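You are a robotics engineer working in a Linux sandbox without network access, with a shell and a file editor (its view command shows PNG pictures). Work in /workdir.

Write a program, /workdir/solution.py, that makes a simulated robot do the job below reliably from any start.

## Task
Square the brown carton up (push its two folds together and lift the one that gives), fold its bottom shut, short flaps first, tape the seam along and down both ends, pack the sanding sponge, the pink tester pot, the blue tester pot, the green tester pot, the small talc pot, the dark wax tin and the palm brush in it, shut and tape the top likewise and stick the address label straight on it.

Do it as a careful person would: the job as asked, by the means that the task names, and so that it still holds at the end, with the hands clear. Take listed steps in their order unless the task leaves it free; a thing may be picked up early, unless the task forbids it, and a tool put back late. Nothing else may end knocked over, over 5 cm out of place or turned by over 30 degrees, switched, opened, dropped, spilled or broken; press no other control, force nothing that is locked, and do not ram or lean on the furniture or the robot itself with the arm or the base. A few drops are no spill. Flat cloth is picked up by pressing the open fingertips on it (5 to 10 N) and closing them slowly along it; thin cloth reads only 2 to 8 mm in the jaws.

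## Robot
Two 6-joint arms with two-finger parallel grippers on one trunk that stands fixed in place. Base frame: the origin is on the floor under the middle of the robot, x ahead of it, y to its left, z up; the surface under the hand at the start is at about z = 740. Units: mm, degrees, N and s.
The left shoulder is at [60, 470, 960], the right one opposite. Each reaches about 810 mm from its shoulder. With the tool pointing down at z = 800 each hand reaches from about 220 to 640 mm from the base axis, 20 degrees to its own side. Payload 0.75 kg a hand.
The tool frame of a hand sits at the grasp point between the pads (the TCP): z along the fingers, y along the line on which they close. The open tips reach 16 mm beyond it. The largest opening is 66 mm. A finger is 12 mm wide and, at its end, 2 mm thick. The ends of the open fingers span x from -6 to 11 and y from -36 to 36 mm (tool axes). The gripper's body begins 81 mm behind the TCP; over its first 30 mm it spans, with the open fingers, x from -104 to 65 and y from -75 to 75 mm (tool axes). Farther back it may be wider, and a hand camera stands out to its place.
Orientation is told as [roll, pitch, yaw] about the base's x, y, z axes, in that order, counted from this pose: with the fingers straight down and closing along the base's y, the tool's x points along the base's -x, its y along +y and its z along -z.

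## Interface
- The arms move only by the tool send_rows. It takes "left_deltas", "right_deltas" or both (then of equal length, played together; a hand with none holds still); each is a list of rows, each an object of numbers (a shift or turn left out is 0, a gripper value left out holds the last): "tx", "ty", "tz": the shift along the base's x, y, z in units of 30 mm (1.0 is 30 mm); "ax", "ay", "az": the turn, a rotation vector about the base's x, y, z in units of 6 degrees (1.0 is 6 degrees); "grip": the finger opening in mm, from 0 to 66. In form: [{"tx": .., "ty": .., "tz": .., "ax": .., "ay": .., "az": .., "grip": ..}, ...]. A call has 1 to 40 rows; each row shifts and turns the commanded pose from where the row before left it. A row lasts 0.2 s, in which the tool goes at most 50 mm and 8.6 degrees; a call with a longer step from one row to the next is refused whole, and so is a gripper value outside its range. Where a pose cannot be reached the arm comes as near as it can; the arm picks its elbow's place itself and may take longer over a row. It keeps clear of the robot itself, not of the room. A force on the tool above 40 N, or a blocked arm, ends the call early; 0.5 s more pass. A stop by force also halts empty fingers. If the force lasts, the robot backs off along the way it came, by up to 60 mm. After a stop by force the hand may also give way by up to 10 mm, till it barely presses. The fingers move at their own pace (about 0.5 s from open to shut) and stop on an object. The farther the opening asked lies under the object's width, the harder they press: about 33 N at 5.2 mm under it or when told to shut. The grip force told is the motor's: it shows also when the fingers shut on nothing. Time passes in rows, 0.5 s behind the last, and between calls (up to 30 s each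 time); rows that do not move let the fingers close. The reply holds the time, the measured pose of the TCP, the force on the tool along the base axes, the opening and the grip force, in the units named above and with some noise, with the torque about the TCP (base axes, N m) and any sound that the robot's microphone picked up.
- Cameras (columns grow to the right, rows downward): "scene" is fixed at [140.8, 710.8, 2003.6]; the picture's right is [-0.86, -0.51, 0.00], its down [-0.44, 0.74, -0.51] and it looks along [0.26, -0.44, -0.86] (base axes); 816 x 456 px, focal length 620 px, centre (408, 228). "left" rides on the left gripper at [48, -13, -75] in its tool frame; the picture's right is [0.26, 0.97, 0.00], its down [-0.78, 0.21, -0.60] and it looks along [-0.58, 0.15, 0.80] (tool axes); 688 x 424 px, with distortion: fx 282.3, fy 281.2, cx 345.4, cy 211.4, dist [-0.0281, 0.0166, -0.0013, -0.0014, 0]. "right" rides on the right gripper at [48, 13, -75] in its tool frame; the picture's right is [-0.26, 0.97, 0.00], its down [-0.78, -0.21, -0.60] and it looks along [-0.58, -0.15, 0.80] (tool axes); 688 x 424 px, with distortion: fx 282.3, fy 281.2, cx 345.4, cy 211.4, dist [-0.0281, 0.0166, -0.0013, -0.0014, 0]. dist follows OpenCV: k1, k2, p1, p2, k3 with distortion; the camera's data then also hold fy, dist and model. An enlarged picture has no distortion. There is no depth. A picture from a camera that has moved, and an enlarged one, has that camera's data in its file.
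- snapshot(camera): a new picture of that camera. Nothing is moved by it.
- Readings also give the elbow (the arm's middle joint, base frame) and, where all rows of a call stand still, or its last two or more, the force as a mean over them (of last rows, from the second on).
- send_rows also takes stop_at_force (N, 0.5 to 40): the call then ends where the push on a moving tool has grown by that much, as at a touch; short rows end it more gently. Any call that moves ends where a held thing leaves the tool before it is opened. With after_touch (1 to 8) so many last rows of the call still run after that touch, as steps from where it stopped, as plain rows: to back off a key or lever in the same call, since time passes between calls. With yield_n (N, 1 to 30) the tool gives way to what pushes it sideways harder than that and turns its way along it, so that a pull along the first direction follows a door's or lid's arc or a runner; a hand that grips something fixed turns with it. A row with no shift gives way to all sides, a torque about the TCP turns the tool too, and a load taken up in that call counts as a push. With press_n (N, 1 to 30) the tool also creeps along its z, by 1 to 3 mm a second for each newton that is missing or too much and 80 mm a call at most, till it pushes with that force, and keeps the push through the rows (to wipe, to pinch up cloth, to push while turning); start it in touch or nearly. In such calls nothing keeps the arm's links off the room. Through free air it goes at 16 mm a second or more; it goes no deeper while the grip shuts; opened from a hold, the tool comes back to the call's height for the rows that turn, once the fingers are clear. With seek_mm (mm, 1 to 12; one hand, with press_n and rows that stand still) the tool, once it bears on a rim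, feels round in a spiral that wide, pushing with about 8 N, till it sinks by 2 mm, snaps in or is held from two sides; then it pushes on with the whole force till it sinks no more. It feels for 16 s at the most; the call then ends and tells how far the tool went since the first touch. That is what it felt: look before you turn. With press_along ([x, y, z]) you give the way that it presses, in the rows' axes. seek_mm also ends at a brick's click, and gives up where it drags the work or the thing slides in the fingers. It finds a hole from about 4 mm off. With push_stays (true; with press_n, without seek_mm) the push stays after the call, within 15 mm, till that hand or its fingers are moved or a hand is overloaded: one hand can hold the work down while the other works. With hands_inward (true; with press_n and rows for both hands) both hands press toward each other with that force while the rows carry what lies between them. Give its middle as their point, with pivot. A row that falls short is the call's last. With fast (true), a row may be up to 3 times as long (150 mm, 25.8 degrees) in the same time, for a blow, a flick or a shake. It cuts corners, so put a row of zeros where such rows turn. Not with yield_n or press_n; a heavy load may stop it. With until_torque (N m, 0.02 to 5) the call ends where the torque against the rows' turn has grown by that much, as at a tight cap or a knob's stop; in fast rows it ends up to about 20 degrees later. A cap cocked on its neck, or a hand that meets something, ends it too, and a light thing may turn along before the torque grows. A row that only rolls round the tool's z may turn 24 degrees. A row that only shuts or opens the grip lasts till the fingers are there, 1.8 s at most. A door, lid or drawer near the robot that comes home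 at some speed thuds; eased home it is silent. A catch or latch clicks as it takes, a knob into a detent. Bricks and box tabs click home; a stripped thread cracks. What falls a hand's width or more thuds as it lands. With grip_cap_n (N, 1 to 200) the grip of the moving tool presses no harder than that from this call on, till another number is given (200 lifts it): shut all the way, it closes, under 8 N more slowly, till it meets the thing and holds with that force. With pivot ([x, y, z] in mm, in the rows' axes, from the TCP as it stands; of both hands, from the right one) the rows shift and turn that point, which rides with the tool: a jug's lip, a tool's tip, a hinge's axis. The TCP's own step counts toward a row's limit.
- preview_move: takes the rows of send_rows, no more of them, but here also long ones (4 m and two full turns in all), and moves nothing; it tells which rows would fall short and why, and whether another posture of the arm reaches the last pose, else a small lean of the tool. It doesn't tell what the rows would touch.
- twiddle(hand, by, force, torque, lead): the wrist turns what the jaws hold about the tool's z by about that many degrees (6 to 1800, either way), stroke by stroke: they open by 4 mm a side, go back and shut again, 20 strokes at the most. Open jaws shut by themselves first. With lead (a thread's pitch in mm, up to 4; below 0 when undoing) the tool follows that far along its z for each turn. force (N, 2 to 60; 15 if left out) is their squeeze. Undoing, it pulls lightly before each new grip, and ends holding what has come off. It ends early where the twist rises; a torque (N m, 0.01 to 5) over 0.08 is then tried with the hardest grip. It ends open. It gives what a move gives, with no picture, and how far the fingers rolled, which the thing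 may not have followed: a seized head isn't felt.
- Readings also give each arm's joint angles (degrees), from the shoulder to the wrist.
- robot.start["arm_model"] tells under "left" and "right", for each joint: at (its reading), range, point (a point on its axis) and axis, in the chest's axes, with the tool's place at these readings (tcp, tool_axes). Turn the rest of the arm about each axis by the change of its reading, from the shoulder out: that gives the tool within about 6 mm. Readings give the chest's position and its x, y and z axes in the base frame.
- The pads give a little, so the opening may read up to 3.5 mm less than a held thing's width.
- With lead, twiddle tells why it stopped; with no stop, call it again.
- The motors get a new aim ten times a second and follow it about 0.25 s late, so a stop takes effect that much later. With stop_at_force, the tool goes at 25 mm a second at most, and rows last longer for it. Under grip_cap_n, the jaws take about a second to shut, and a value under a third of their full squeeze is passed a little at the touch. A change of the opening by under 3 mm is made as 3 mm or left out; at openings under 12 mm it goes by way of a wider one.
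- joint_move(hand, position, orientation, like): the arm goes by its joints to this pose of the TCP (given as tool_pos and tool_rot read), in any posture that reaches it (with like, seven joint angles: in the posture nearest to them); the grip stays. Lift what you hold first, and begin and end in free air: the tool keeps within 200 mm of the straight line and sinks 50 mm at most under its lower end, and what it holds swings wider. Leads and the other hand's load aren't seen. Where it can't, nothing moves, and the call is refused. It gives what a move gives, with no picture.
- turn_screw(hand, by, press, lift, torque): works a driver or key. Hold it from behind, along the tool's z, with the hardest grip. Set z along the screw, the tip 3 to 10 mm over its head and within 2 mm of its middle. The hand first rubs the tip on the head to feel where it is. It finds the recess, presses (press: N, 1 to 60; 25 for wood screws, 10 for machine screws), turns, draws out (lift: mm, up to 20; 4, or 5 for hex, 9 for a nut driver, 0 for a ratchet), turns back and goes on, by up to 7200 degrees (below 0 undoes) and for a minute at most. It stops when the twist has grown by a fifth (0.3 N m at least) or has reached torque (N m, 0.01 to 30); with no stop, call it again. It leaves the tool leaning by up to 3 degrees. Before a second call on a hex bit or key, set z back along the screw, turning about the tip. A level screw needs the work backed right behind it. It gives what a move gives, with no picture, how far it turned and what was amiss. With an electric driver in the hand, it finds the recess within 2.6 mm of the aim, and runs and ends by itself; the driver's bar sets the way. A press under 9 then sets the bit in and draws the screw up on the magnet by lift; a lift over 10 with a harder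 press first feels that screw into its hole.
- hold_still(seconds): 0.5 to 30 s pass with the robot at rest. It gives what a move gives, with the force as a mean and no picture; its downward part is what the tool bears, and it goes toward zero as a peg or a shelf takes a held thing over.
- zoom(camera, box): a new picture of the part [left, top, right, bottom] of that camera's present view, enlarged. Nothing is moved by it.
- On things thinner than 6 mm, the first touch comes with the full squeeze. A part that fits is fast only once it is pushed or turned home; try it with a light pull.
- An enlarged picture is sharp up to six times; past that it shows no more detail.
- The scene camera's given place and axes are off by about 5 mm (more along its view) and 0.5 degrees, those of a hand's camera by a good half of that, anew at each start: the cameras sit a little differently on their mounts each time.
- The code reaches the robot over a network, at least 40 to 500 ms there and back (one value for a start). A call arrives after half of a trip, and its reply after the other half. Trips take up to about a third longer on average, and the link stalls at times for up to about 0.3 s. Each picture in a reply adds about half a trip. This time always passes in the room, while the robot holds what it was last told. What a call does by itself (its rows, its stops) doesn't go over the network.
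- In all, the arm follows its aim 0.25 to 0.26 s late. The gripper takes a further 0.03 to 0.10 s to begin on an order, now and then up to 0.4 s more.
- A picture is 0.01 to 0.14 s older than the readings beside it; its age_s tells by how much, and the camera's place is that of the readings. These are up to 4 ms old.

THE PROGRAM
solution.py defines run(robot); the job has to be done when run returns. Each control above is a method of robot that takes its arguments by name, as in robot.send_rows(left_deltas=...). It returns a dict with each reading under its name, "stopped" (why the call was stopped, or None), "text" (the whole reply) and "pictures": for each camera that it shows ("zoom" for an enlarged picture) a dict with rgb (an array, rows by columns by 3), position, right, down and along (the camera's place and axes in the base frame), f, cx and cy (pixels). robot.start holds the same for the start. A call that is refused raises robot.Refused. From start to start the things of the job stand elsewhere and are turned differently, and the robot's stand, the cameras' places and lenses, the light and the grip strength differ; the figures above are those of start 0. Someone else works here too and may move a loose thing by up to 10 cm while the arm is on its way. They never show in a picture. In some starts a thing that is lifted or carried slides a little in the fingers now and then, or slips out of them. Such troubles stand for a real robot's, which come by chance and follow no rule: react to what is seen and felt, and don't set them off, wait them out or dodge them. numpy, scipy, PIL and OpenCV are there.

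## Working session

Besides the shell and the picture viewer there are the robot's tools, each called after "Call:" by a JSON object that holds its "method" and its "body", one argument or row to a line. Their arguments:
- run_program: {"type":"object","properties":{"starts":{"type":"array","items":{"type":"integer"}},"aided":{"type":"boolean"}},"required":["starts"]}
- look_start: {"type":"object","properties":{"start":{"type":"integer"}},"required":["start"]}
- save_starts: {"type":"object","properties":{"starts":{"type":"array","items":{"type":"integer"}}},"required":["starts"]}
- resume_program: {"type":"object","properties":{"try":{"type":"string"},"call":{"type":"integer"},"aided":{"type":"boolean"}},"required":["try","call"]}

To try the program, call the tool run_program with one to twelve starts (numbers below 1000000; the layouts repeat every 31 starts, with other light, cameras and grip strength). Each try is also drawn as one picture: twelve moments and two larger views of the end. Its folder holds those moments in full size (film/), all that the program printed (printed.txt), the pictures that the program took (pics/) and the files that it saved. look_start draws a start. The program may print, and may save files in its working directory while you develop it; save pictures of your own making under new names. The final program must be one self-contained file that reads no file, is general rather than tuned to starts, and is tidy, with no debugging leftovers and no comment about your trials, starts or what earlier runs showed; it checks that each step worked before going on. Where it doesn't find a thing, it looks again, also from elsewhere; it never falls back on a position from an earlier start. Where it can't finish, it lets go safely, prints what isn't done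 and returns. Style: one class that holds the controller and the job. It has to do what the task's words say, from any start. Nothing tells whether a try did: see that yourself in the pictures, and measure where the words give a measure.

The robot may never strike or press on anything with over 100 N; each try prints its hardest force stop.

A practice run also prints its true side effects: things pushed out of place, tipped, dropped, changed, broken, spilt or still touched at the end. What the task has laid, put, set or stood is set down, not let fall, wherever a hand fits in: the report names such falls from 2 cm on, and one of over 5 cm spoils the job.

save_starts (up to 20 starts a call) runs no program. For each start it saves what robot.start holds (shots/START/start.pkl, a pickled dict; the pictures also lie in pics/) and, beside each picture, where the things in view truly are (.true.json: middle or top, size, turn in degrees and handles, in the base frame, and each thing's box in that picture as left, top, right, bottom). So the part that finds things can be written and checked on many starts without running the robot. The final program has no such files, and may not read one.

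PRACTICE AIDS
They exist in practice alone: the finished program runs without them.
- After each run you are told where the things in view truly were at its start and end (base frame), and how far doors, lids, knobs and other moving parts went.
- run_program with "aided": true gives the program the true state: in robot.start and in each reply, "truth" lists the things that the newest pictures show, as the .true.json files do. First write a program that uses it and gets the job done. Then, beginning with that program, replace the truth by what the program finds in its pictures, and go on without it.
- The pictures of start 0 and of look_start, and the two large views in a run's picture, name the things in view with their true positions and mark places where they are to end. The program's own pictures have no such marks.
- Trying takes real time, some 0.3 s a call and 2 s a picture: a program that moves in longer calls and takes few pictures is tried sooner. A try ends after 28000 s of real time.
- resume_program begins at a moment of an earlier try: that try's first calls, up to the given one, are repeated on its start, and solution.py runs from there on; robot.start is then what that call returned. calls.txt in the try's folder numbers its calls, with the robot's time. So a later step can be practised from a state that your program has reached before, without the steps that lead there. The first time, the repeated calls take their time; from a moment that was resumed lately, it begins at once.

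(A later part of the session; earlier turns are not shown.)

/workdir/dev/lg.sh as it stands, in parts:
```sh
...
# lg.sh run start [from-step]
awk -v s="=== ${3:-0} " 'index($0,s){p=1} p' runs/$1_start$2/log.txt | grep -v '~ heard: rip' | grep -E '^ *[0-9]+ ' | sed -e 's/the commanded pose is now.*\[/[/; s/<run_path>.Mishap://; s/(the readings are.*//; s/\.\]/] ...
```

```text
truly, at the end (base frame, mm): brown carton middle [343.0, -118.0, 881.0], turned -28.0 degrees; sanding sponge middle [437.0, 301.0, 752.0], turned -85.0 degrees; brown carton inside top [384.0, -41.0, 931.0], turned -28.0 degrees; pink tester pot middle [253.0, 197.0, 762.0], turned 72.0 degrees; blue tester pot middle [402.0, 232.0, 761.0], turned 0.0 degrees; green tester pot middle [450.0, 200.0, 762.0], turned 109.0 degrees; small talc pot middle [298.0, 379.0, 762.0], turned 119.0 degrees; dark wax tin middle [340.0, 287.0, 753.0], turned -59.0 degrees; palm brush middle [417.0, 392.0, 761.0], turned 173.0 degrees; address label middle [436.0, -512.0, 815.0], turned -93.0 degrees; rose apron middle [305.0, 640.0, 766.0], turned -90.0 degrees; rose apron middle [375.0, 640.0, 766.0], turned -90.0 degrees; drying board middle [412.0, 640.0, 747.0], turned -90.0 degrees; cross rail middle [412.0, 530.0, 746.0], turned 0.0 degrees; label feeder middle [462.0, -513.0, 777.0], turned -93.0 degrees; cross rail middle [412.0, 474.0, 746.0], turned 0.0 degrees
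truly, parts that move: brown carton left wall turns from 90 (shut) to 0 (open) degrees: 2 at the start, 2 to 135 on the way, 87.7 at the end; brown carton left bottom flap turns from 90 (shut) to 0 (open) degrees: 0 at the start, -19.4 to 150.1 on the way, 91.5 at the end; brown carton front bottom flap turns from 90 (shut) to 0 (open) degrees: 0 at the start, -1.2 to 90.3 on the way, 90.2 at the end; brown carton left top flap turns from 90 (shut) to 0 (open) degrees: 0 at the start, 0 to 0 on the way, -0 at the end; brown carton front top flap turns from 90 (shut) to 0 (open) degrees: 0 at the start, 0 to 0 on the way, 0 at the end; brown carton back bottom flap turns from 90 (shut) to 0 (open) degrees: 0 at the start, -1.3 to 90.4 on the way, 90.3 at the end; brown carton back wall turns from 90 (shut) to 0 (open) degrees: 178 at the start, 45 to 178 on the way, 92.3 at the end; brown carton right wall turns from 90 (shut) to 0 (open) degrees: 2 at the start, 2 to 135 on the way, 87.7 at the end
Trouble: neither fold gives

start 8: the program ran to its end; ended at 562 s after 258 calls; force stops 0; side effects: none; picture: runs/085_start8/film.png
truly, at the start (base frame, mm): brown carton middle [377.0, 145.0, 742.0], turned -81.0 degrees; sanding sponge middle [316.0, 428.0, 752.0], turned 165.0 degrees; brown carton inside top [328.0, 137.0, 828.0], turned -81.0 degrees; pink tester pot middle [517.0, 542.0, 762.0], turned 65.0 degrees; blue tester pot middle [271.0, 530.0, 762.0], turned -71.0 degrees; green tester pot middle [465.0, 337.0, 762.0], turned -145.0 degrees; small talc pot middle [386.0, 333.0, 762.0], turned -15.0 degrees; dark wax tin middle [400.0, 537.0, 753.0], turned 96.0 degrees; palm brush middle [536.0, 307.0, 761.0], turned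 -163.0 degrees; address label middle [472.0, -360.0, 815.0], turned -90.0 degrees; brown carton back bottom flap middle [307.0, -38.0, 752.0], turned to 0.0 degrees (shut 90.0, open 0.0); brown carton front bottom flap middle [280.0, 129.0, 742.0], turned to 0.0 degrees (shut 90.0, open 0.0); brown carton left bottom flap middle [278.0, 165.0, 749.0], turned to 0.0 degrees (shut 90.0, open 0.0); brown carton back wall middle [404.0, -23.0, 752.0], turned to 178.0 degrees (shut 90.0, open 0.0); brown carton left wall middle [372.0, 180.0, 749.0], turned to 2.0 degrees (shut 90.0, open 0.0); cross rail middle [412.0, 624.0, 746.0], turned 0.0 degrees
truly, at the end (base frame, mm): brown carton middle [337.0, -66.0, 881.0], turned -24.0 degrees; sanding sponge middle [316.0, 428.0, 752.0], turned 165.0 degrees; brown carton inside top [373.0, 13.0, 931.0], turned -24.0 degrees; pink tester pot middle [517.0, 542.0, 762.0], turned 65.0 degrees; blue tester pot middle [271.0, 530.0, 762.0], turned -71.0 degrees; green tester pot middle [465.0, 337.0, 762.0], turned -145.0 degrees; small talc pot middle [430.0, 456.0, 762.0], turned 13.0 degrees; dark wax tin middle [400.0, 537.0, 753.0], turned 96.0 degrees; palm brush middle [334.0, 338.0, 761.0], turned -44.0 degrees; address label middle [472.0, -360.0, 815.0], turned -90.0 degrees; rose apron middle [305.0, 790.0, 766.0], turned -90.0 degrees; cross rail middle [412.0, 624.0, 746.0], turned 0.0 degrees; cross rail middle [412.0, 680.0, 746.0], turned 0.0 degrees; rose apron middle [375.0, 790.0, 766.0], turned -90.0 degrees; rose apron middle [445.0, 790.0, 766.0], turned -90.0 degrees; drying board middle [412.0, 790.0, 747.0], turned -90.0 degrees
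truly, parts that move: brown carton back bottom flap turns from 90 (shut) to 0 (open) degrees: 0 at the start, -0.8 to 90.4 on the way, 90.3 at the end; brown carton front bottom flap turns from 90 (shut) to 0 (open) degrees: 0 at the start, -1 to 90.4 on the way, 90.2 at the end; brown carton left bottom flap turns from 90 (shut) to 0 (open) degrees: 0 at the start, -19.3 to 150.1 on the way, 91.6 at the end; brown carton back wall turns from 90 (shut) to 0 (open) degrees: 178 at the start, 45 to 178 on the way, 92.3 at the end; brown carton left wall turns from 90 (shut) to 0 (open) degrees: 2 at the start, 2 to 135 on the way, 87.7 at the end; brown carton left top flap turns from 90 (shut) to 0 (open) degrees: 0 at the start, 0 to 0 on the way, 0 at the end; brown carton front top flap turns from 90 (shut) to 0 (open) degrees: 0 at the start, 0 to 0.7 on the way, 0.7 at the end; brown carton right wall turns from 90 (shut) to 0 (open) degrees: 2 at the start, 2 to 135 on the way, 87.7 at the end

start 18: the program ran to its end; ended at 473 s after 238 calls; force stops 0; side effects: none; picture: runs/085_start18/film.png
truly, at the start (base frame, mm): brown carton middle [423.0, 51.0, 742.0], turned -89.0 degrees; sanding sponge middle [389.0, 269.0, 752.0], turned 101.0 degrees; brown carton inside top [374.0, 50.0, 828.0], turned -89.0 degrees; blue tester pot middle [507.0, 258.0, 762.0], turned -99.0 degrees; green tester pot middle [498.0, 440.0, 762.0], turned -161.0 degrees; small talc pot middle [270.0, 304.0, 762.0], turned -124.0 degrees; dark wax tin middle [472.0, 334.0, 753.0], turned 77.0 degrees; palm brush middle [228.0, 168.0, 761.0], turned 111.0 degrees; address label middle [473.0, -468.0, 815.0], turned -85.0 degrees; brown carton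 front bottom flap middle [324.0, 49.0, 742.0], turned to 0.0 degrees (shut 90.0, open 0.0); brown carton left bottom flap middle [328.0, 85.0, 749.0], turned to 0.0 degrees (shut 90.0, open 0.0); brown carton back bottom flap middle [328.0, -120.0, 752.0], turned to 0.0 degrees (shut 90.0, open 0.0); brown carton left wall middle [423.0, 86.0, 749.0], turned to 2.0 degrees (shut 90.0, open 0.0); brown carton back wall middle [426.0, -119.0, 752.0], turned to 178.0 degrees (shut 90.0, open 0.0); brown carton front top flap middle [522.0, 53.0, 742.0], turned to 0.0 degrees (shut 90.0, open 0.0); brown carton left top flap middle [518.0, 88.0, 749.0], turned to 0.0 degrees (shut 90.0, open 0.0)
truly, at the end (base frame, mm): brown carton middle [339.0, -128.0, 881.0], turned -27.0 degrees; sanding sponge middle [372.0, 357.0, 752.0], turned -107.0 degrees; brown carton inside top [379.0, -51.0, 931.0], turned -27.0 degrees; pink tester pot middle [273.0, 408.0, 762.0], turned -103.0 degrees; blue tester pot middle [507.0, 258.0, 762.0], turned -99.0 degrees; green tester pot middle [498.0, 440.0, 762.0], turned -161.0 degrees; small talc pot middle [270.0, 304.0, 762.0], turned -124.0 degrees; dark wax tin middle [472.0, 334.0, 753.0], turned 77.0 degrees; palm brush middle [228.0, 168.0, 761.0], turned 111.0 degrees; address label middle [473.0, -468.0, 815.0], turned -85.0 degrees; rose apron middle [305.0, 690.0, 766.0], turned -90.0 degrees; rose apron middle [375.0, 690.0, 766.0], turned -90.0 degrees; cross rail middle [412.0, 580.0, 746.0], turned 0.0 degrees; rose apron middle [445.0, 690.0, 766.0], turned -90.0 degrees; cross rail middle [412.0, 524.0, 746.0], turned 0.0 degrees; drying board middle [412.0, 690.0, 747.0], turned -90.0 degrees
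truly, parts that move: brown carton front bottom flap turns from 90 (shut) to 0 (open) degrees: 0 at the start, -1.4 to 90.3 on the way, 90.2 at the end; brown carton left bottom flap turns from 90 (shut) to 0 (open) degrees: 0 at the start, -17 to 149.5 on the way, 91.1 at the end; brown carton back bottom flap turns from 90 (shut) to 0 (open) degrees: 0 at the start, 0 to 90.3 on the way, 90.3 at the end; brown carton left wall turns from 90 (shut) to 0 (open) degrees: 2 at the start, 2 to 135 on the way, 87.7 at the end; brown carton back wall turns from 90 (shut) to 0 (open) degrees: 178 at the start, 45 to 178 on the way, 92.3 at the end; brown carton front top flap turns from 90 (shut) to 0 (open) degrees: 0 at the start, -0.5 to 1.2 on the way, 1.2 at the end; brown carton left top flap turns from 90 (shut) to 0 (open) degrees: 0 at the start, 0 to 0 on the way, -0 at the end; brown carton right top flap turns from 90 (shut) to 0 (open) degrees: -0 at the start, -0.1 to -0 on the way, -0.1 at the end

start 7: the program ran to its end; ended at 468 s after 238 calls; force stops 0; side effects: kit carton back bottom is still touched; kit gun is still touched; picture: runs/085_start7/film.png
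truly, at the start (base frame, mm): brown carton middle [371.0, 202.0, 742.0], turned -94.0 degrees; sanding sponge middle [535.0, 405.0, 752.0], turned -87.0 degrees; brown carton inside top [321.0, 205.0, 828.0], turned -94.0 degrees; pink tester pot middle [354.0, 465.0, 762.0], turned 104.0 degrees; blue tester pot middle [241.0, 502.0, 762.0], turned -40.0 degrees; green tester pot middle [378.0, 378.0, 762.0], turned 2.0 degrees; small talc pot middle [474.0, 561.0, 762.0], turned 125.0 degrees; dark wax tin middle [358.0, 582.0, 753.0], turned 3.0 degrees; palm brush middle [260.0, 388.0, 761.0], turned -84.0 degrees; address label middle [472.0, -310.0, 815.0], turned -90.0 degrees; brown carton back bottom flap middle [261.0, 39.0, 752.0], turned to 0.0 degrees (shut 90.0, open 0.0); brown carton back wall middle [360.0, 32.0, 752.0], turned to 178.0 degrees (shut 90.0, open 0.0); brown carton back top flap middle [458.0, 26.0, 752.0], turned to 0.0 degrees (shut 90.0, open 0.0); brown carton front bottom flap middle [272.0, 209.0, 742.0], turned to 0.0 degrees (shut 90.0, open 0.0); brown carton left bottom flap middle [279.0, 243.0, 749.0], turned to 0.0 degrees (shut 90.0, open 0.0); brown carton left wall middle [373.0, 237.0, 749.0], turned to 2.0 degrees (shut 90.0, open 0.0)
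truly, at the end (base frame, mm): brown carton middle [322.0, -42.0, 881.0], turned -24.0 degrees; sanding sponge middle [535.0, 405.0, 752.0], turned -87.0 degrees; brown carton inside top [357.0, 37.0, 931.0], turned -24.0 degrees; pink tester pot middle [354.0, 465.0, 762.0], turned 104.0 degrees; blue tester pot middle [241.0, 502.0, 762.0], turned -40.0 degrees; green tester pot middle [429.0, 437.0, 762.0], turned 33.0 degrees; small talc pot middle [474.0, 561.0, 762.0], turned 125.0 degrees; dark wax tin middle [358.0, 582.0, 753.0], turned 3.0 degrees; palm brush middle [260.0, 388.0, 761.0], turned -84.0 degrees; address label middle [472.0, -310.0, 815.0], turned -90.0 degrees; brown carton back bottom flap middle [381.0, 75.0, 937.0], turned to 90.3 degrees (shut 90.0, open 0.0); brown carton back wall middle [398.0, 114.0, 881.0], turned to 92.3 degrees (shut 90.0, open 0.0); red tape gun middle [147.0, 132.0, 1041.0], turned -26.0 degrees; brown carton right bottom flap middle [433.0, 6.0, 931.0], turned to 92.9 degrees (shut 90.0, open 0.0); brown carton left bottom flap middle [288.0, 66.0, 932.0], turned to 91.5 degrees (shut 90.0, open 0.0); brown carton front bottom flap middle [340.0, -2.0, 937.0], turned to 90.1 degrees (shut 90.0, open 0.0)
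truly, parts that move: brown carton back bottom flap turns from 90 (shut) to 0 (open) degrees: 0 at the start, -1.5 to 90.4 on the way, 90.3 at the end; brown carton back wall turns from 90 (shut) to 0 (open) degrees: 178 at the start, 45 to 178 on the way, 92.3 at the end; brown carton back top flap turns from 90 (shut) to 0 (open) degrees: 0 at the start, 0 to 0 on the way, 0 at the end; brown carton front bottom flap turns from 90 (shut) to 0 (open) degrees: 0 at the start, -1.4 to 90.4 on the way, 90.1 at the end; brown carton left bottom flap turns from 90 (shut) to 0 (open) degrees: 0 at the start, -18.1 to 150 on the way, 91.5 at the end; brown carton left wall turns from 90 (shut) to 0 (open) degrees: 2 at the start, 2 to 135 on the way, 87.7 at the end; brown carton left top flap turns from 90 (shut) to 0 (open) degrees: 0 at the start, 0 to 0 on the way, 0 at the end; brown carton front top flap turns from 90 (shut) to 0 (open) degrees: 0 at the start, 0 to 0 on the way, 0 at the end
Trouble: the green tester pot is not in the hand
solution.py:41: RuntimeWarning: invalid value encountered in divide
  return np.asarray(vector, float) / norm(vector)

start 12: the program ran to its end; ended at 457 s after 231 calls; force stops 0; side effects: none; picture: runs/085_start12/film.png
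truly, at the start (base frame, mm): brown carton middle [433.0, 139.0, 742.0], turned -85.0 degrees; sanding sponge middle [560.0, 380.0, 752.0], turned 173.0 degrees; brown carton inside top [383.0, 135.0, 828.0], turned -85.0 degrees; pink tester pot middle [340.0, 325.0, 762.0], turned 87.0 degrees; blue tester pot middle [443.0, 321.0, 762.0], turned -118.0 degrees; green tester pot middle [536.0, 543.0, 762.0], turned -21.0 degrees; small talc pot middle [281.0, 511.0, 762.0], turned -17.0 degrees; dark wax tin middle [385.0, 425.0, 753.0], turned -113.0 degrees; palm brush middle [412.0, 512.0, 761.0], turned 154.0 degrees; address label middle [544.0, -362.0, 815.0], turned -90.0 degrees; brown carton back bottom flap middle [348.0, -38.0, 752.0], turned to 0.0 degrees (shut 90.0, open 0.0); brown carton front bottom flap middle [334.0, 131.0, 742.0], turned to 0.0 degrees (shut 90.0, open 0.0); brown carton left bottom flap middle [335.0, 166.0, 749.0], turned to 0.0 degrees (shut 90.0, open 0.0); brown carton back wall middle [447.0, -30.0, 752.0], turned to 178.0 degrees (shut 90.0, open 0.0); brown carton left wall middle [430.0, 174.0, 749.0], turned to 2.0 degrees (shut 90.0, open 0.0); brown carton back top flap middle [545.0, -22.0, 752.0], turned to 0.0 degrees (shut 90.0, open 0.0)
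truly, at the end (base frame, mm): brown carton middle [332.0, -79.0, 881.0], turned -26.0 degrees; sanding sponge middle [560.0, 380.0, 752.0], turned 173.0 degrees; brown carton inside top [370.0, -1.0, 931.0], turned -26.0 degrees; pink tester pot middle [384.0, 364.0, 761.0], turned 8.0 degrees; blue tester pot middle [369.0, 571.0, 762.0], turned -88.0 degrees; green tester pot middle [536.0, 543.0, 762.0], turned -21.0 degrees; small talc pot middle [281.0, 511.0, 762.0], turned -17.0 degrees; dark wax tin middle [385.0, 425.0, 753.0], turned -113.0 degrees; palm brush middle [412.0, 512.0, 761.0], turned 154.0 degrees; address label middle [544.0, -362.0, 815.0], turned -90.0 degrees; rose apron middle [355.0, 790.0, 766.0], turned -90.0 degrees; cross rail middle [462.0, 624.0, 746.0], turned 0.0 degrees; cross rail middle [462.0, 680.0, 746.0], turned 0.0 degrees; rose apron middle [425.0, 790.0, 766.0], turned -90.0 degrees; rose apron middle [495.0, 790.0, 766.0], turned -90.0 degrees; drying board middle [462.0, 790.0, 747.0], turned -90.0 degrees
truly, parts that move: brown carton back bottom flap turns from 90 (shut) to 0 (open) degrees: 0 at the start, -1 to 90.3 on the way, 90.3 at the end; brown carton front bottom flap turns from 90 (shut) to 0 (open) degrees: 0 at the start, -1.3 to 90.3 on the way, 90.1 at the end; brown carton left bottom flap turns from 90 (shut) to 0 (open) degrees: 0 at the start, -19 to 148.6 on the way, 90.6 at the end; brown carton back wall turns from 90 (shut) to 0 (open) degrees: 178 at the start, 45 to 178 on the way, 92.3 at the end; brown carton left wall turns from 90 (shut) to 0 (open) degrees: 2 at the start, 2 to 135 on the way, 87.7 at the end; brown carton back top flap turns from 90 (shut) to 0 (open) degrees: 0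 at the start, 0 to 0 on the way, 0 at the end; brown carton left top flap turns from 90 (shut) to 0 (open) degrees: 0 at the start, 0 to 0 on the way, 0 at the end; brown carton front top flap turns from 90 (shut) to 0 (open) degrees: 0 at the start, 0 to 1.1 on the way, 1.1 at the end

start 17: the program ran to its end; ended at 764 s after 359 calls; force stops 0; side effects: none; picture: runs/085_start17/film.png
truly, at the start (base frame, mm): sanding sponge middle [512.0, 402.0, 752.0], turned -141.0 degrees; brown carton inside top [269.0, 94.0, 828.0], turned -83.0 degrees; pink tester pot middle [420.0, 455.0, 762.0], turned 82.0 degrees; blue tester pot middle [312.0, 289.0, 762.0], turned -4.0 degrees; green tester pot middle [352.0, 456.0, 762.0], turned -107.0 degrees; small talc pot middle [246.0, 490.0, 762.0], turned -108.0 degrees; dark wax tin middle [409.0, 298.0, 753.0], turned -128.0 degrees; palm brush middle [277.0, 366.0, 761.0], turned 101.0 degrees; address label middle [487.0, -414.0, 815.0], turned -87.0 degrees; brown carton back wall middle [338.0, -69.0, 752.0], turned to 178.0 degrees (shut 90.0, open 0.0); brown carton front bottom flap middle [220.0, 88.0, 742.0], turned to 0.0 degrees (shut 90.0, open 0.0); brown carton left wall middle [314.0, 135.0, 749.0], turned to 2.0 degrees (shut 90.0, open 0.0); brown carton back bottom flap middle [240.0, -81.0, 752.0], turned to 0.0 degrees (shut 90.0, open 0.0); brown carton left bottom flap middle [220.0, 123.0, 749.0], turned to 0.0 degrees (shut 90.0, open 0.0); brown carton front top flap middle [416.0, 112.0, 742.0], turned to 0.0 degrees (shut 90.0, open 0.0); brown carton left top flap middle [408.0, 146.0, 749.0], turned to 0.0 degrees (shut 90.0, open 0.0)
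truly, at the end (base frame, mm): brown carton middle [352.0, -89.0, 881.0], turned -29.0 degrees; sanding sponge middle [512.0, 402.0, 752.0], turned -141.0 degrees; brown carton inside top [394.0, -13.0, 931.0], turned -29.0 degrees; pink tester pot middle [420.0, 455.0, 762.0], turned 82.0 degrees; blue tester pot middle [312.0, 289.0, 762.0], turned -4.0 degrees; green tester pot middle [352.0, 456.0, 762.0], turned -107.0 degrees; small talc pot middle [246.0, 490.0, 762.0], turned -108.0 degrees; dark wax tin middle [384.0, 358.0, 753.0], turned -128.0 degrees; palm brush middle [277.0, 366.0, 761.0], turned 101.0 degrees; address label middle [487.0, -414.0, 815.0], turned -87.0 degrees; rose apron middle [305.0, 740.0, 766.0], turned -90.0 degrees; rose apron middle [375.0, 740.0, 766.0], turned -90.0 degrees; cross rail middle [412.0, 630.0, 746.0], turned 0.0 degrees; cross rail middle [412.0, 574.0, 746.0], turned 0.0 degrees; rose apron middle [445.0, 740.0, 766.0], turned -90.0 degrees; drying board middle [412.0, 740.0, 747.0], turned -90.0 degrees
truly, parts that move: brown carton back wall turns from 90 (shut) to 0 (open) degrees: 178 at the start, 45 to 178 on the way, 92.2 at the end; brown carton front bottom flap turns from 90 (shut) to 0 (open) degrees: 0 at the start, -19.3 to 90.3 on the way, 90.2 at the end; brown carton left wall turns from 90 (shut) to 0 (open) degrees: 2 at the start, 2 to 135 on the way, 87.8 at the end; brown carton back bottom flap turns from 90 (shut) to 0 (open) degrees: 0 at the start, -27.1 to 90.3 on the way, 90.3 at the end; brown carton left bottom flap turns from 90 (shut) to 0 (open) degrees: 0 at the start, -22.3 to 150.5 on the way, 91.6 at the end; brown carton front top flap turns from 90 (shut) to 0 (open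) degrees: 0 at the start, 0 to 6.2 on the way, 6.2 at the end; brown carton left top flap turns from 90 (shut) to 0 (open) degrees: 0 at the start, 0 to 0.5 on the way, 0.5 at the end; brown carton back top flap turns from 90 (shut) to 0 (open) degrees: 0 at the start, 0 to 0 on the way, 0 at the end
Trouble: an arm cannot get there
```

```bash
cd /workdir; for s in 14 15 16 10 5 7; do echo "#### $s"; grep -E 'roller|heard|gauge|taped|tape seen' runs/085_start$s/log.txt | grep -v 'gauged' | sed -e 's/ roller//; s/\.\]/]/g; s/\. / /g; s/  */ /g; s/\[ /[/g; s/^ *[0-9]* //; s/err \[[^]]*\] //; s/~ heard: /~/' | tr '\n' '|' | sed 's/|~/ ~/g' | tr '|' '\n' | cut -c1-110; done
```

```text
#### 14
gauge [-0.6 -1.4 5.4 1.2 -9.1 0.7] [0 0.4 0.2] ~rip
press [115 4 -60] g23.5 TRUE 134,-59 lean 11/4 box [2 -4] p67 ~rip ~rip
above [99 2 21] g21.8 TRUE 97,22 lean 4/4 box [2 -4] p68 ~rip
landed [98 3 11] g21.8 TRUE 98,12 lean 4/4 box [2 -4] p69 ~rip, rip
50 [55 3 10] g21.8 TRUE 55,11 lean 11/11 box [2 -4] p70 ~rip, rip, rip, rip
-95 [-105 -2 -3] g23.3 TRUE -94,11 lean 54/47 box [2 -4] p71 ~rip
-115 [-124 -1 -4] g23.3 TRUE -114,10 lean 56/50 box [2 -4] p72
-130 [-146 -3 -17] g22.1 TRUE -154,-20 lean 48/50 box [2 -4] p73
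past [-162 -3 -19] g22.1 TRUE -169,-22 lean 48/50 box [2 -4] p74
ready [-144 2 -9] g22.1 TRUE -150,-13 lean 58/60 box [2 -4] p75
push [-126 1 -15] g22.8 TRUE -138,-27 lean 56/61 box [2 -4] p76 ~rip
below [-121 1 -16] g23.5 TRUE -137,-33 lean 54/61 box [2 -4] p77 ~rip
-34 [-120 1 -36] g23.5 TRUE -139,-53 lean 52/59 box [2 -4] p78
down [-119 1 -55] g23.5 TRUE -138,-69 lean 47/54 box [2 -4] p79 ~snap
off [-168 -1 47] g23.3 TRUE -190,43 lean 19/26 box [3 -5] p80
taped True ['rip', 'rip', 'rip', 'rip', 'rip', 'rip', 'rip', 'rip', 'rip', 'rip', 'rip', 'snap']
tape seen [0.2 0.2 nan]
#### 15
gauge [-2.2 1.1 3 -1.2 -7.9 0.1] [0.3 0.3 0.3] ~rip
press [117 2 -58] g23.4 TRUE 134,-54 lean 10/4 box [-0 -4] p66 ~rip ~rip, rip
above [102 -0 27] g22.0 TRUE 101,29 lean 4/4 box [-0 -4] p67
landed [99 -0 9] g22.0 TRUE 96,11 lean 3/4 box [-0 -4] p68 ~rip, rip
50 [53 2 9] g22.0 TRUE 52,11 lean 10/10 box [-0 -4] p69 ~rip, rip, rip, rip
-95 [-103 -4 2] g22.3 TRUE -98,10 lean 50/47 box [0 -4] p70 ~rip
-115 [-125 -3 1] g22.3 TRUE -121,9 lean 53/51 box [0 -4] p71
-130 [-145 -5 -12] g22.0 TRUE -149,-11 lean 48/50 box [0 -4] p72
past [-159 -6 -15] g22.0 TRUE -164,-15 lean 48/50 box [0 -4] p73
ready [-145 -0 -10] g22.0 TRUE -148,-10 lean 59/60 box [0 -4] p74 ~rip
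push [-129 3 -16] g22.3 TRUE -138,-23 lean 56/60 box [0 -4] p75 ~rip
below [-119 2 -16] g23.4 TRUE -137,-32 lean 52/60 box [0 -5] p76 ~rip
-34 [-118 3 -36] g23.4 TRUE -138,-52 lean 50/58 box [0 -5] p77
down [-115 5 -57] g23.8 TRUE -140,-74 lean 44/54 box [1 -5] p78 ~snap
off [-169 -0 50] g23.0 TRUE -191,45 lean 18/26 box [1 -5] p79
taped True ['rip', 'rip', 'rip', 'rip', 'rip', 'rip', 'rip', 'rip', 'rip', 'rip', 'rip', 'rip', 'snap']
tape seen [0.2 0.2 nan]
#### 16
gauge [-1.7 -1 1.9 0.6 -7.8 -0.2] [0.4 0.4 0.2] ~rip
press [118 -1 -60] g23.5 TRUE 134,-59 lean 10/4 box [1 -3] p67 ~rip
above [99 0 27] g21.8 TRUE 97,28 lean 4/4 box [1 -3] p68 ~rip
landed [95 4 9] g21.8 TRUE 92,11 lean 4/4 box [1 -3] p69 ~rip
50 [54 3 9] g21.8 TRUE 52,11 lean 11/11 box [1 -3] p70 ~rip, rip, rip, rip
-95 [-109 -3 -3] g23.4 TRUE -99,10 lean 52/46 box [1 -6] p71 ~rip
-115 [-127 -2 -4] g23.4 TRUE -121,8 lean 55/50 box [1 -6] p72
-130 [-142 -4 -13] g22.0 TRUE -153,-17 lean 47/50 box [1 -6] p73
past [-160 -3 -15] g22.0 TRUE -171,-18 lean 47/50 box [2 -6] p74
ready [-145 0 -10] g22.0 TRUE -154,-15 lean 58/60 box [2 -6] p75
push [-128 3 -19] g22.1 TRUE -138,-25 lean 58/60 box [2 -6] p76 ~rip
below [-124 2 -19] g22.5 TRUE -138,-31 lean 55/60 box [2 -6] p77
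-34 [-121 3 -41] g22.8 TRUE -137,-52 lean 53/58 box [2 -6] p78 ~rip
down [-115 2 -59] g23.5 TRUE -139,-75 lean 45/54 box [2 -6] p79 ~snap
off [-168 1 39] g23.4 TRUE -197,36 lean 17/26 box [2 -6] p80
taped True ['rip', 'rip', 'rip', 'rip', 'rip', 'rip', 'rip', 'rip', 'rip', 'rip', 'snap']
tape seen [0.2 0.2 nan]
#### 10
gauge [-1.3 1.5 0.1 -0.9 -2.1 -0.6] [0.1 0.2 0.2] ~rip
press [125 1 -58] g22.7 TRUE 135,-55 lean 9/5 box [0 -5] p67 ~rip ~rip
above [101 1 28] g22.0 TRUE 96,31 lean 3/4 box [0 -4] p68 ~rip
landed [96 2 8] g22.0 TRUE 92,12 lean 3/4 box [0 -4] p69 ~rip
50 [54 2 8] g22.0 TRUE 48,11 lean 9/11 box [1 -5] p70 ~rip, rip, rip, rip
-95 [-102 -2 4] g22.3 TRUE -102,10 lean 50/48 box [1 -5] p71 ~rip
-115 [-134 -3 -5] g22.0 TRUE -145,-11 lean 46/49 box [1 -6] p72
-130 [-145 -5 -15] g22.0 TRUE -152,-14 lean 47/49 box [1 -6] p73
past [-160 -5 -14] g22.0 TRUE -166,-14 lean 49/50 box [1 -6] p74
ready [-143 0 -11] g22.0 TRUE -150,-13 lean 59/60 box [1 -5] p75 ~rip
push [-130 2 -17] g22.0 TRUE -138,-20 lean 58/61 box [1 -6] p76
below [-127 3 -15] g22.3 TRUE -138,-21 lean 57/61 box [1 -6] p77
-34 [-124 3 -36] g22.3 TRUE -138,-44 lean 54/59 box [1 -6] p78
down [-117 2 -55] g23.0 TRUE -138,-69 lean 47/54 box [1 -6] p79 ~snap
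off [-169 1 43] g23.0 TRUE -197,39 lean 19/26 box [1 -6] p80
taped True ['rip', 'rip', 'rip', 'rip', 'rip', 'rip', 'rip', 'rip', 'rip', 'snap']
tape seen [0.2 0 nan]
gauge [-2.7 -0.9 -0.3 1.1 -4.4 0.5] [0.2 0.4 0.2] ~rip
press [120 2 -59] g23.4 TRUE 136,-55 lean 12/5 box [1 -3] p99 ~rip ~rip, rip
above [98 1 27] g22.0 TRUE 91,31 lean 3/4 box [1 -3] p100 ~rip
landed [95 2 9] g22.0 TRUE 88,12 lean 3/4 box [1 -3] p101 ~rip
50 [51 3 9] g22.0 TRUE 43,12 lean 10/10 box [1 -3] p102 ~rip, rip, rip, rip
-95 [-101 -2 3] g22.3 TRUE -100,10 lean 50/48 box [1 -2] p103 ~rip
-115 [-122 -2 3] g22.3 TRUE -121,10 lean 54/51 box [1 -2] p104
-130 [-144 -4 -15] g22.0 TRUE -149,-16 lean 49/49 box [1 -2] p105
past [-160 -5 -17] g22.0 TRUE -167,-17 lean 49/49 box [1 -2] p106
ready [-144 -1 -11] g22.0 TRUE -149,-10 lean 60/60 box [1 -2] p107
push [-130 3 -14] g22.0 TRUE -138,-18 lean 59/61 box [1 -2] p108
below [-126 4 -15] g22.3 TRUE -137,-22 lean 58/60 box [1 -2] p109
-34 [-124 5 -36] g22.3 TRUE -137,-44 lean 55/58 box [1 -2] p110
down [-114 3 -55] g23.8 TRUE -139,-71 lean 47/54 box [1 -2] p111 ~snap
off [-169 1 45] g23.8 TRUE -199,40 lean 18/26 box [1 -2] p112
taped True ['rip', 'rip', 'rip', 'rip', 'rip', 'rip', 'rip', 'rip', 'rip', 'snap']
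tape seen [0.2 0 nan]
#### 5
gauge [-1.5 -1.1 5 -1.4 -7.1 0.9] [0 0.4 0.3] ~rip
press [112 5 -58] g23.5 TRUE 136,-56 lean 11/4 box [-2 -3] p70 ~rip, rip
above [101 1 27] g21.8 TRUE 104,28 lean 4/4 box [-2 -3] p71
landed [99 1 10] g21.8 TRUE 103,11 lean 5/4 box [-2 -3] p72 ~rip
50 [55 2 9] g21.8 TRUE 58,11 lean 11/11 box [-2 -3] p73 ~rip, rip, rip, rip
-95 [-108 -2 -6] g23.3 TRUE -93,10 lean 52/46 box [-2 -4] p74
-115 [-127 -4 -6] g23.3 TRUE -112,10 lean 56/50 box [-2 -4] p75 ~rip
-130 [-138 -3 -8] g23.3 TRUE -127,8 lean 56/51 box [-2 -4] p76
past [-160 -4 -16] g22.0 TRUE -162,-15 lean 49/50 box [-2 -4] p77
ready [-144 0 -11] g22.0 TRUE -147,-11 lean 59/60 box [-2 -4] p78
push [-128 2 -18] g22.7 TRUE -138,-26 lean 56/61 box [-2 -4] p79 ~rip
below [-122 1 -18] g23.3 TRUE -137,-30 lean 53/60 box [-2 -4] p80 ~rip
-34 [-121 2 -40] g23.3 TRUE -138,-53 lean 51/58 box [-2 -4] p81
down [-119 1 -57] g23.4 TRUE -139,-69 lean 46/54 box [-2 -4] p82 ~snap
off [-168 -1 41] g23.2 TRUE -186,41 lean 19/26 box [-2 -4] p83
taped True ['rip', 'rip', 'rip', 'rip', 'rip', 'rip', 'rip', 'rip', 'rip', 'rip', 'snap']
tape seen [0.2 0.2 nan]
#### 7
gauge [-4.6 1.1 3.8 -1.5 -7.8 -0.2] [0.3 0.1 0 ]
press [116 2 -65] g23.2 TRUE 136,-64 lean 10/4 box [-1 -4] p75 ~rip ~rip
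above [66 -3 14] g21.8 TRUE 66,19 lean 1/2 box [-1 -4] p76 ~rip
landed [106 2 11] g21.8 TRUE 102,12 lean 3/4 box [-1 -4] p77
50 [55 23 29] g21.8 TRUE 54,29 lean 10/11 box [-1 -4] p78 ~snap
-95 [-107 22 55] g21.8 TRUE -110,54 lean 46/47 box [-0 -5] p79
-115 [-121 16 40] g21.8 TRUE -125,39 lean 50/51 box [-0 -5] p80
-130 [-124 5 29] g21.8 TRUE -130,27 lean 52/53 box [-0 -5] p81
past [-134 -1 26] g21.8 TRUE -139,23 lean 53/55 box [-0 -5] p82
ready [-137 -3 -0] g21.8 TRUE -141,-2 lean 60/62 box [-0 -5] p83
push [-131 -1 -10] g21.8 TRUE -138,-14 lean 60/62 box [-0 -5] p84
```

```bash
cd /workdir; ls; wc -l src/*.py dev/aid.py; cat dev/lg.sh; dev/lg.sh 085 7 4 | head -120
```

```text
dev
pics
runs
shots
solution.py
src
src_084
start0
tmp
   181 src/a_geometry.py
   153 src/b_poses.py
   238 src/c_vision.py
   185 src/d_find.py
   269 src/m_motion.py
   217 src/n_look.py
    61 src/o_plan.py
   315 src/p_fold.py
   186 src/q_tape.py
    35 src/r_turn.py
   168 src/s_pack.py
    95 src/t_label.py
    54 src/u_job.py
   130 dev/aid.py
  2287 total
#!/bin/bash
# lg.sh run start [from-step]
awk -v s="=== ${3:-0} " 'index($0,s){p=1} p' runs/$1_start$2/log.txt | grep -v '~ heard: rip' | grep -E '^ *[0-9]+ ' | sed -e 's/the commanded pose is now.*\[/[/; s/<run_path>.Mishap://; s/(the readings are.*//; s/\.\]/]/g; s/\. / /g; s/  */ /g; s/\[ /[/g' | cut -c1-190
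 286 === 4 shut and tape the bottom: call 150 real 348 cpu 19
 292 approach v10 [364 48] -85 sk 85 [14 10 -1 -0] sh 0.36 | [362 47 881] yaw -86 V- tilt 0 th 84 lb12 rb11
 327 tucked l [357 137 880] err [-0 -4 2] F [-1 -0 3] gap 40.0 r [369 -36 878] err [-2 6 0] F [-2 -0 2] gap 39.6
 337 find v11 [365 52] -83 sk 89 [93 92 -1 -1] sh 0.33 | [363 51 881] yaw -85 V- tilt 0 th 88 lb92 rb93
 337 taping spot 357 42 -25 3.78
 337 slant 0 28.85
 346 approach v12 [369 53] -84 sk 88 [93 86 -4 1] sh 0.34 | [363 51 881] yaw -85 V- tilt 0 th 88 lb92 rb93
 351 pinched l [447 107 969] err [2 0 0] F [-4 4 -0] gap 2.6 r [287 -15 982] err [0 0 -1] F [6 13 0] gap 2.4
 384 >> shut p66 [358 45 881] yaw -24 V- tilt 0 th 88 fb90 bb90 lb92 rb93
 384 shut l [316 64 940] err [-1 3 1] F [-2 5 22] gap 27.8 r [379 -30 1014] err [-0 -1 -6] F [2 3 -4] gap 0.0
 387 find v13 [359 46] -23 sk 88 [90 88 91 87] sh 0.40 | [358 44 881] yaw -24 V- tilt 0 th 88 fb90 bb90 lb92 rb93
 387 --- gun: call 188
 396 tape gun [547 -229] -5 sc 0.25 err [4 4] 2.0
 405 gun r [378 -177 746] err [3 4 2] F [-3 -3 7] gap 22.0
 415 gauge [-4.6 1.1 3.8 -1.5 -7.8 -0.2] [0.3 0.1 0 ]
 415 gauged roller [164 31 -46] err [0 1 1] g21.8 TRUE 163,-44 lean 9/10 box [-1 -3] p74
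 424 press roller [116 2 -65] err [-4 2 -13] g23.2 TRUE 136,-64 lean 10/4 box [-1 -4] p75
 426 !! limit right [43.2 44.2 17 14.5 79.1 -24.6] ['persist', 'seal', 'tape', 'move']
 430 !! limit right [45.1 41.4 17 13.1 81.4 -22.2] ['persist', 'persist', 'seal', 'tape']
 430 !! short right row 1 (row 1: the arm is stretched; short by 5.0 mm and 0.0 degrees) ['persist', 'persist', 'seal', 'tape']
 431 above roller [66 -3 14] err [0 0 0] g21.8 TRUE 66,19 lean 1/2 box [-1 -4] p76
 431 !! limit right [47 42.1 17 13.5 81.6 -20.1] ['persist', 'seal', 'tape', 'move']
 434 landed roller [106 2 11] err [9 4 1] g21.8 TRUE 102,12 lean 3/4 box [-1 -4] p77
 434 !! limit right [46 42.5 17 12.4 80 -22 ] ['persist', 'seal', 'tape', 'move']
 438 50 roller [55 23 29] err [5 18 17] g21.8 TRUE 54,29 lean 10/11 box [-1 -4] p78
 448 ~ heard: snap
 455 -95 roller [-107 22 55] err [-12 18 31] g21.8 TRUE -110,54 lean 46/47 box [-0 -5] p79
 455 !! limit right [97.7 50.3 19.5 -56.1 83.8 0.8] ['persist', 'seal', 'tape', 'move']
 458 -115 roller [-121 16 40] err [-6 13 16] g21.8 TRUE -125,39 lean 50/51 box [-0 -5] p80
 458 !! limit right [98.1 51.7 17 -56.3 84.7 -0.1] ['persist', 'seal', 'tape', 'move']
 460 -130 roller [-124 5 29] err [2 6 8] g21.8 TRUE -130,27 lean 52/53 box [-0 -5] p81
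 460 !! limit right [99.7 52.5 17 -57.7 85.6 0.8] ['persist', 'seal', 'tape', 'move']
 462 past roller [-134 -1 26] err [4 7 7] g21.8 TRUE -139,23 lean 53/55 box [-0 -5] p82
 462 !! limit right [101.3 53.6 17 -59.5 86.4 1.6] ['persist', 'seal', 'tape', 'move']
 465 !! limit right [103.3 58.4 17 -65.1 86.2 2.8] ['persist', 'persist', 'seal', 'tape']
 466 ready roller [-137 -3 -0] err [3 1 1] g21.8 TRUE -141,-2 lean 60/62 box [-0 -5] p83
 466 !! limit right [103.2 58.4 17 -65.1 86.1 2.8] ['persist', 'seal', 'tape', 'move']
 466 !! short right row 3 (row 3: the arm is stretched; short by 10.0 mm and 1.0 degrees) ['persist', 'seal', 'tape', 'move']
 467 push roller [-131 -1 -10] err [0 0 0] g21.8 TRUE -138,-14 lean 60/62 box [-0 -5] p84
 467 eturn super().persist(step)
 467 END real 600.63
```

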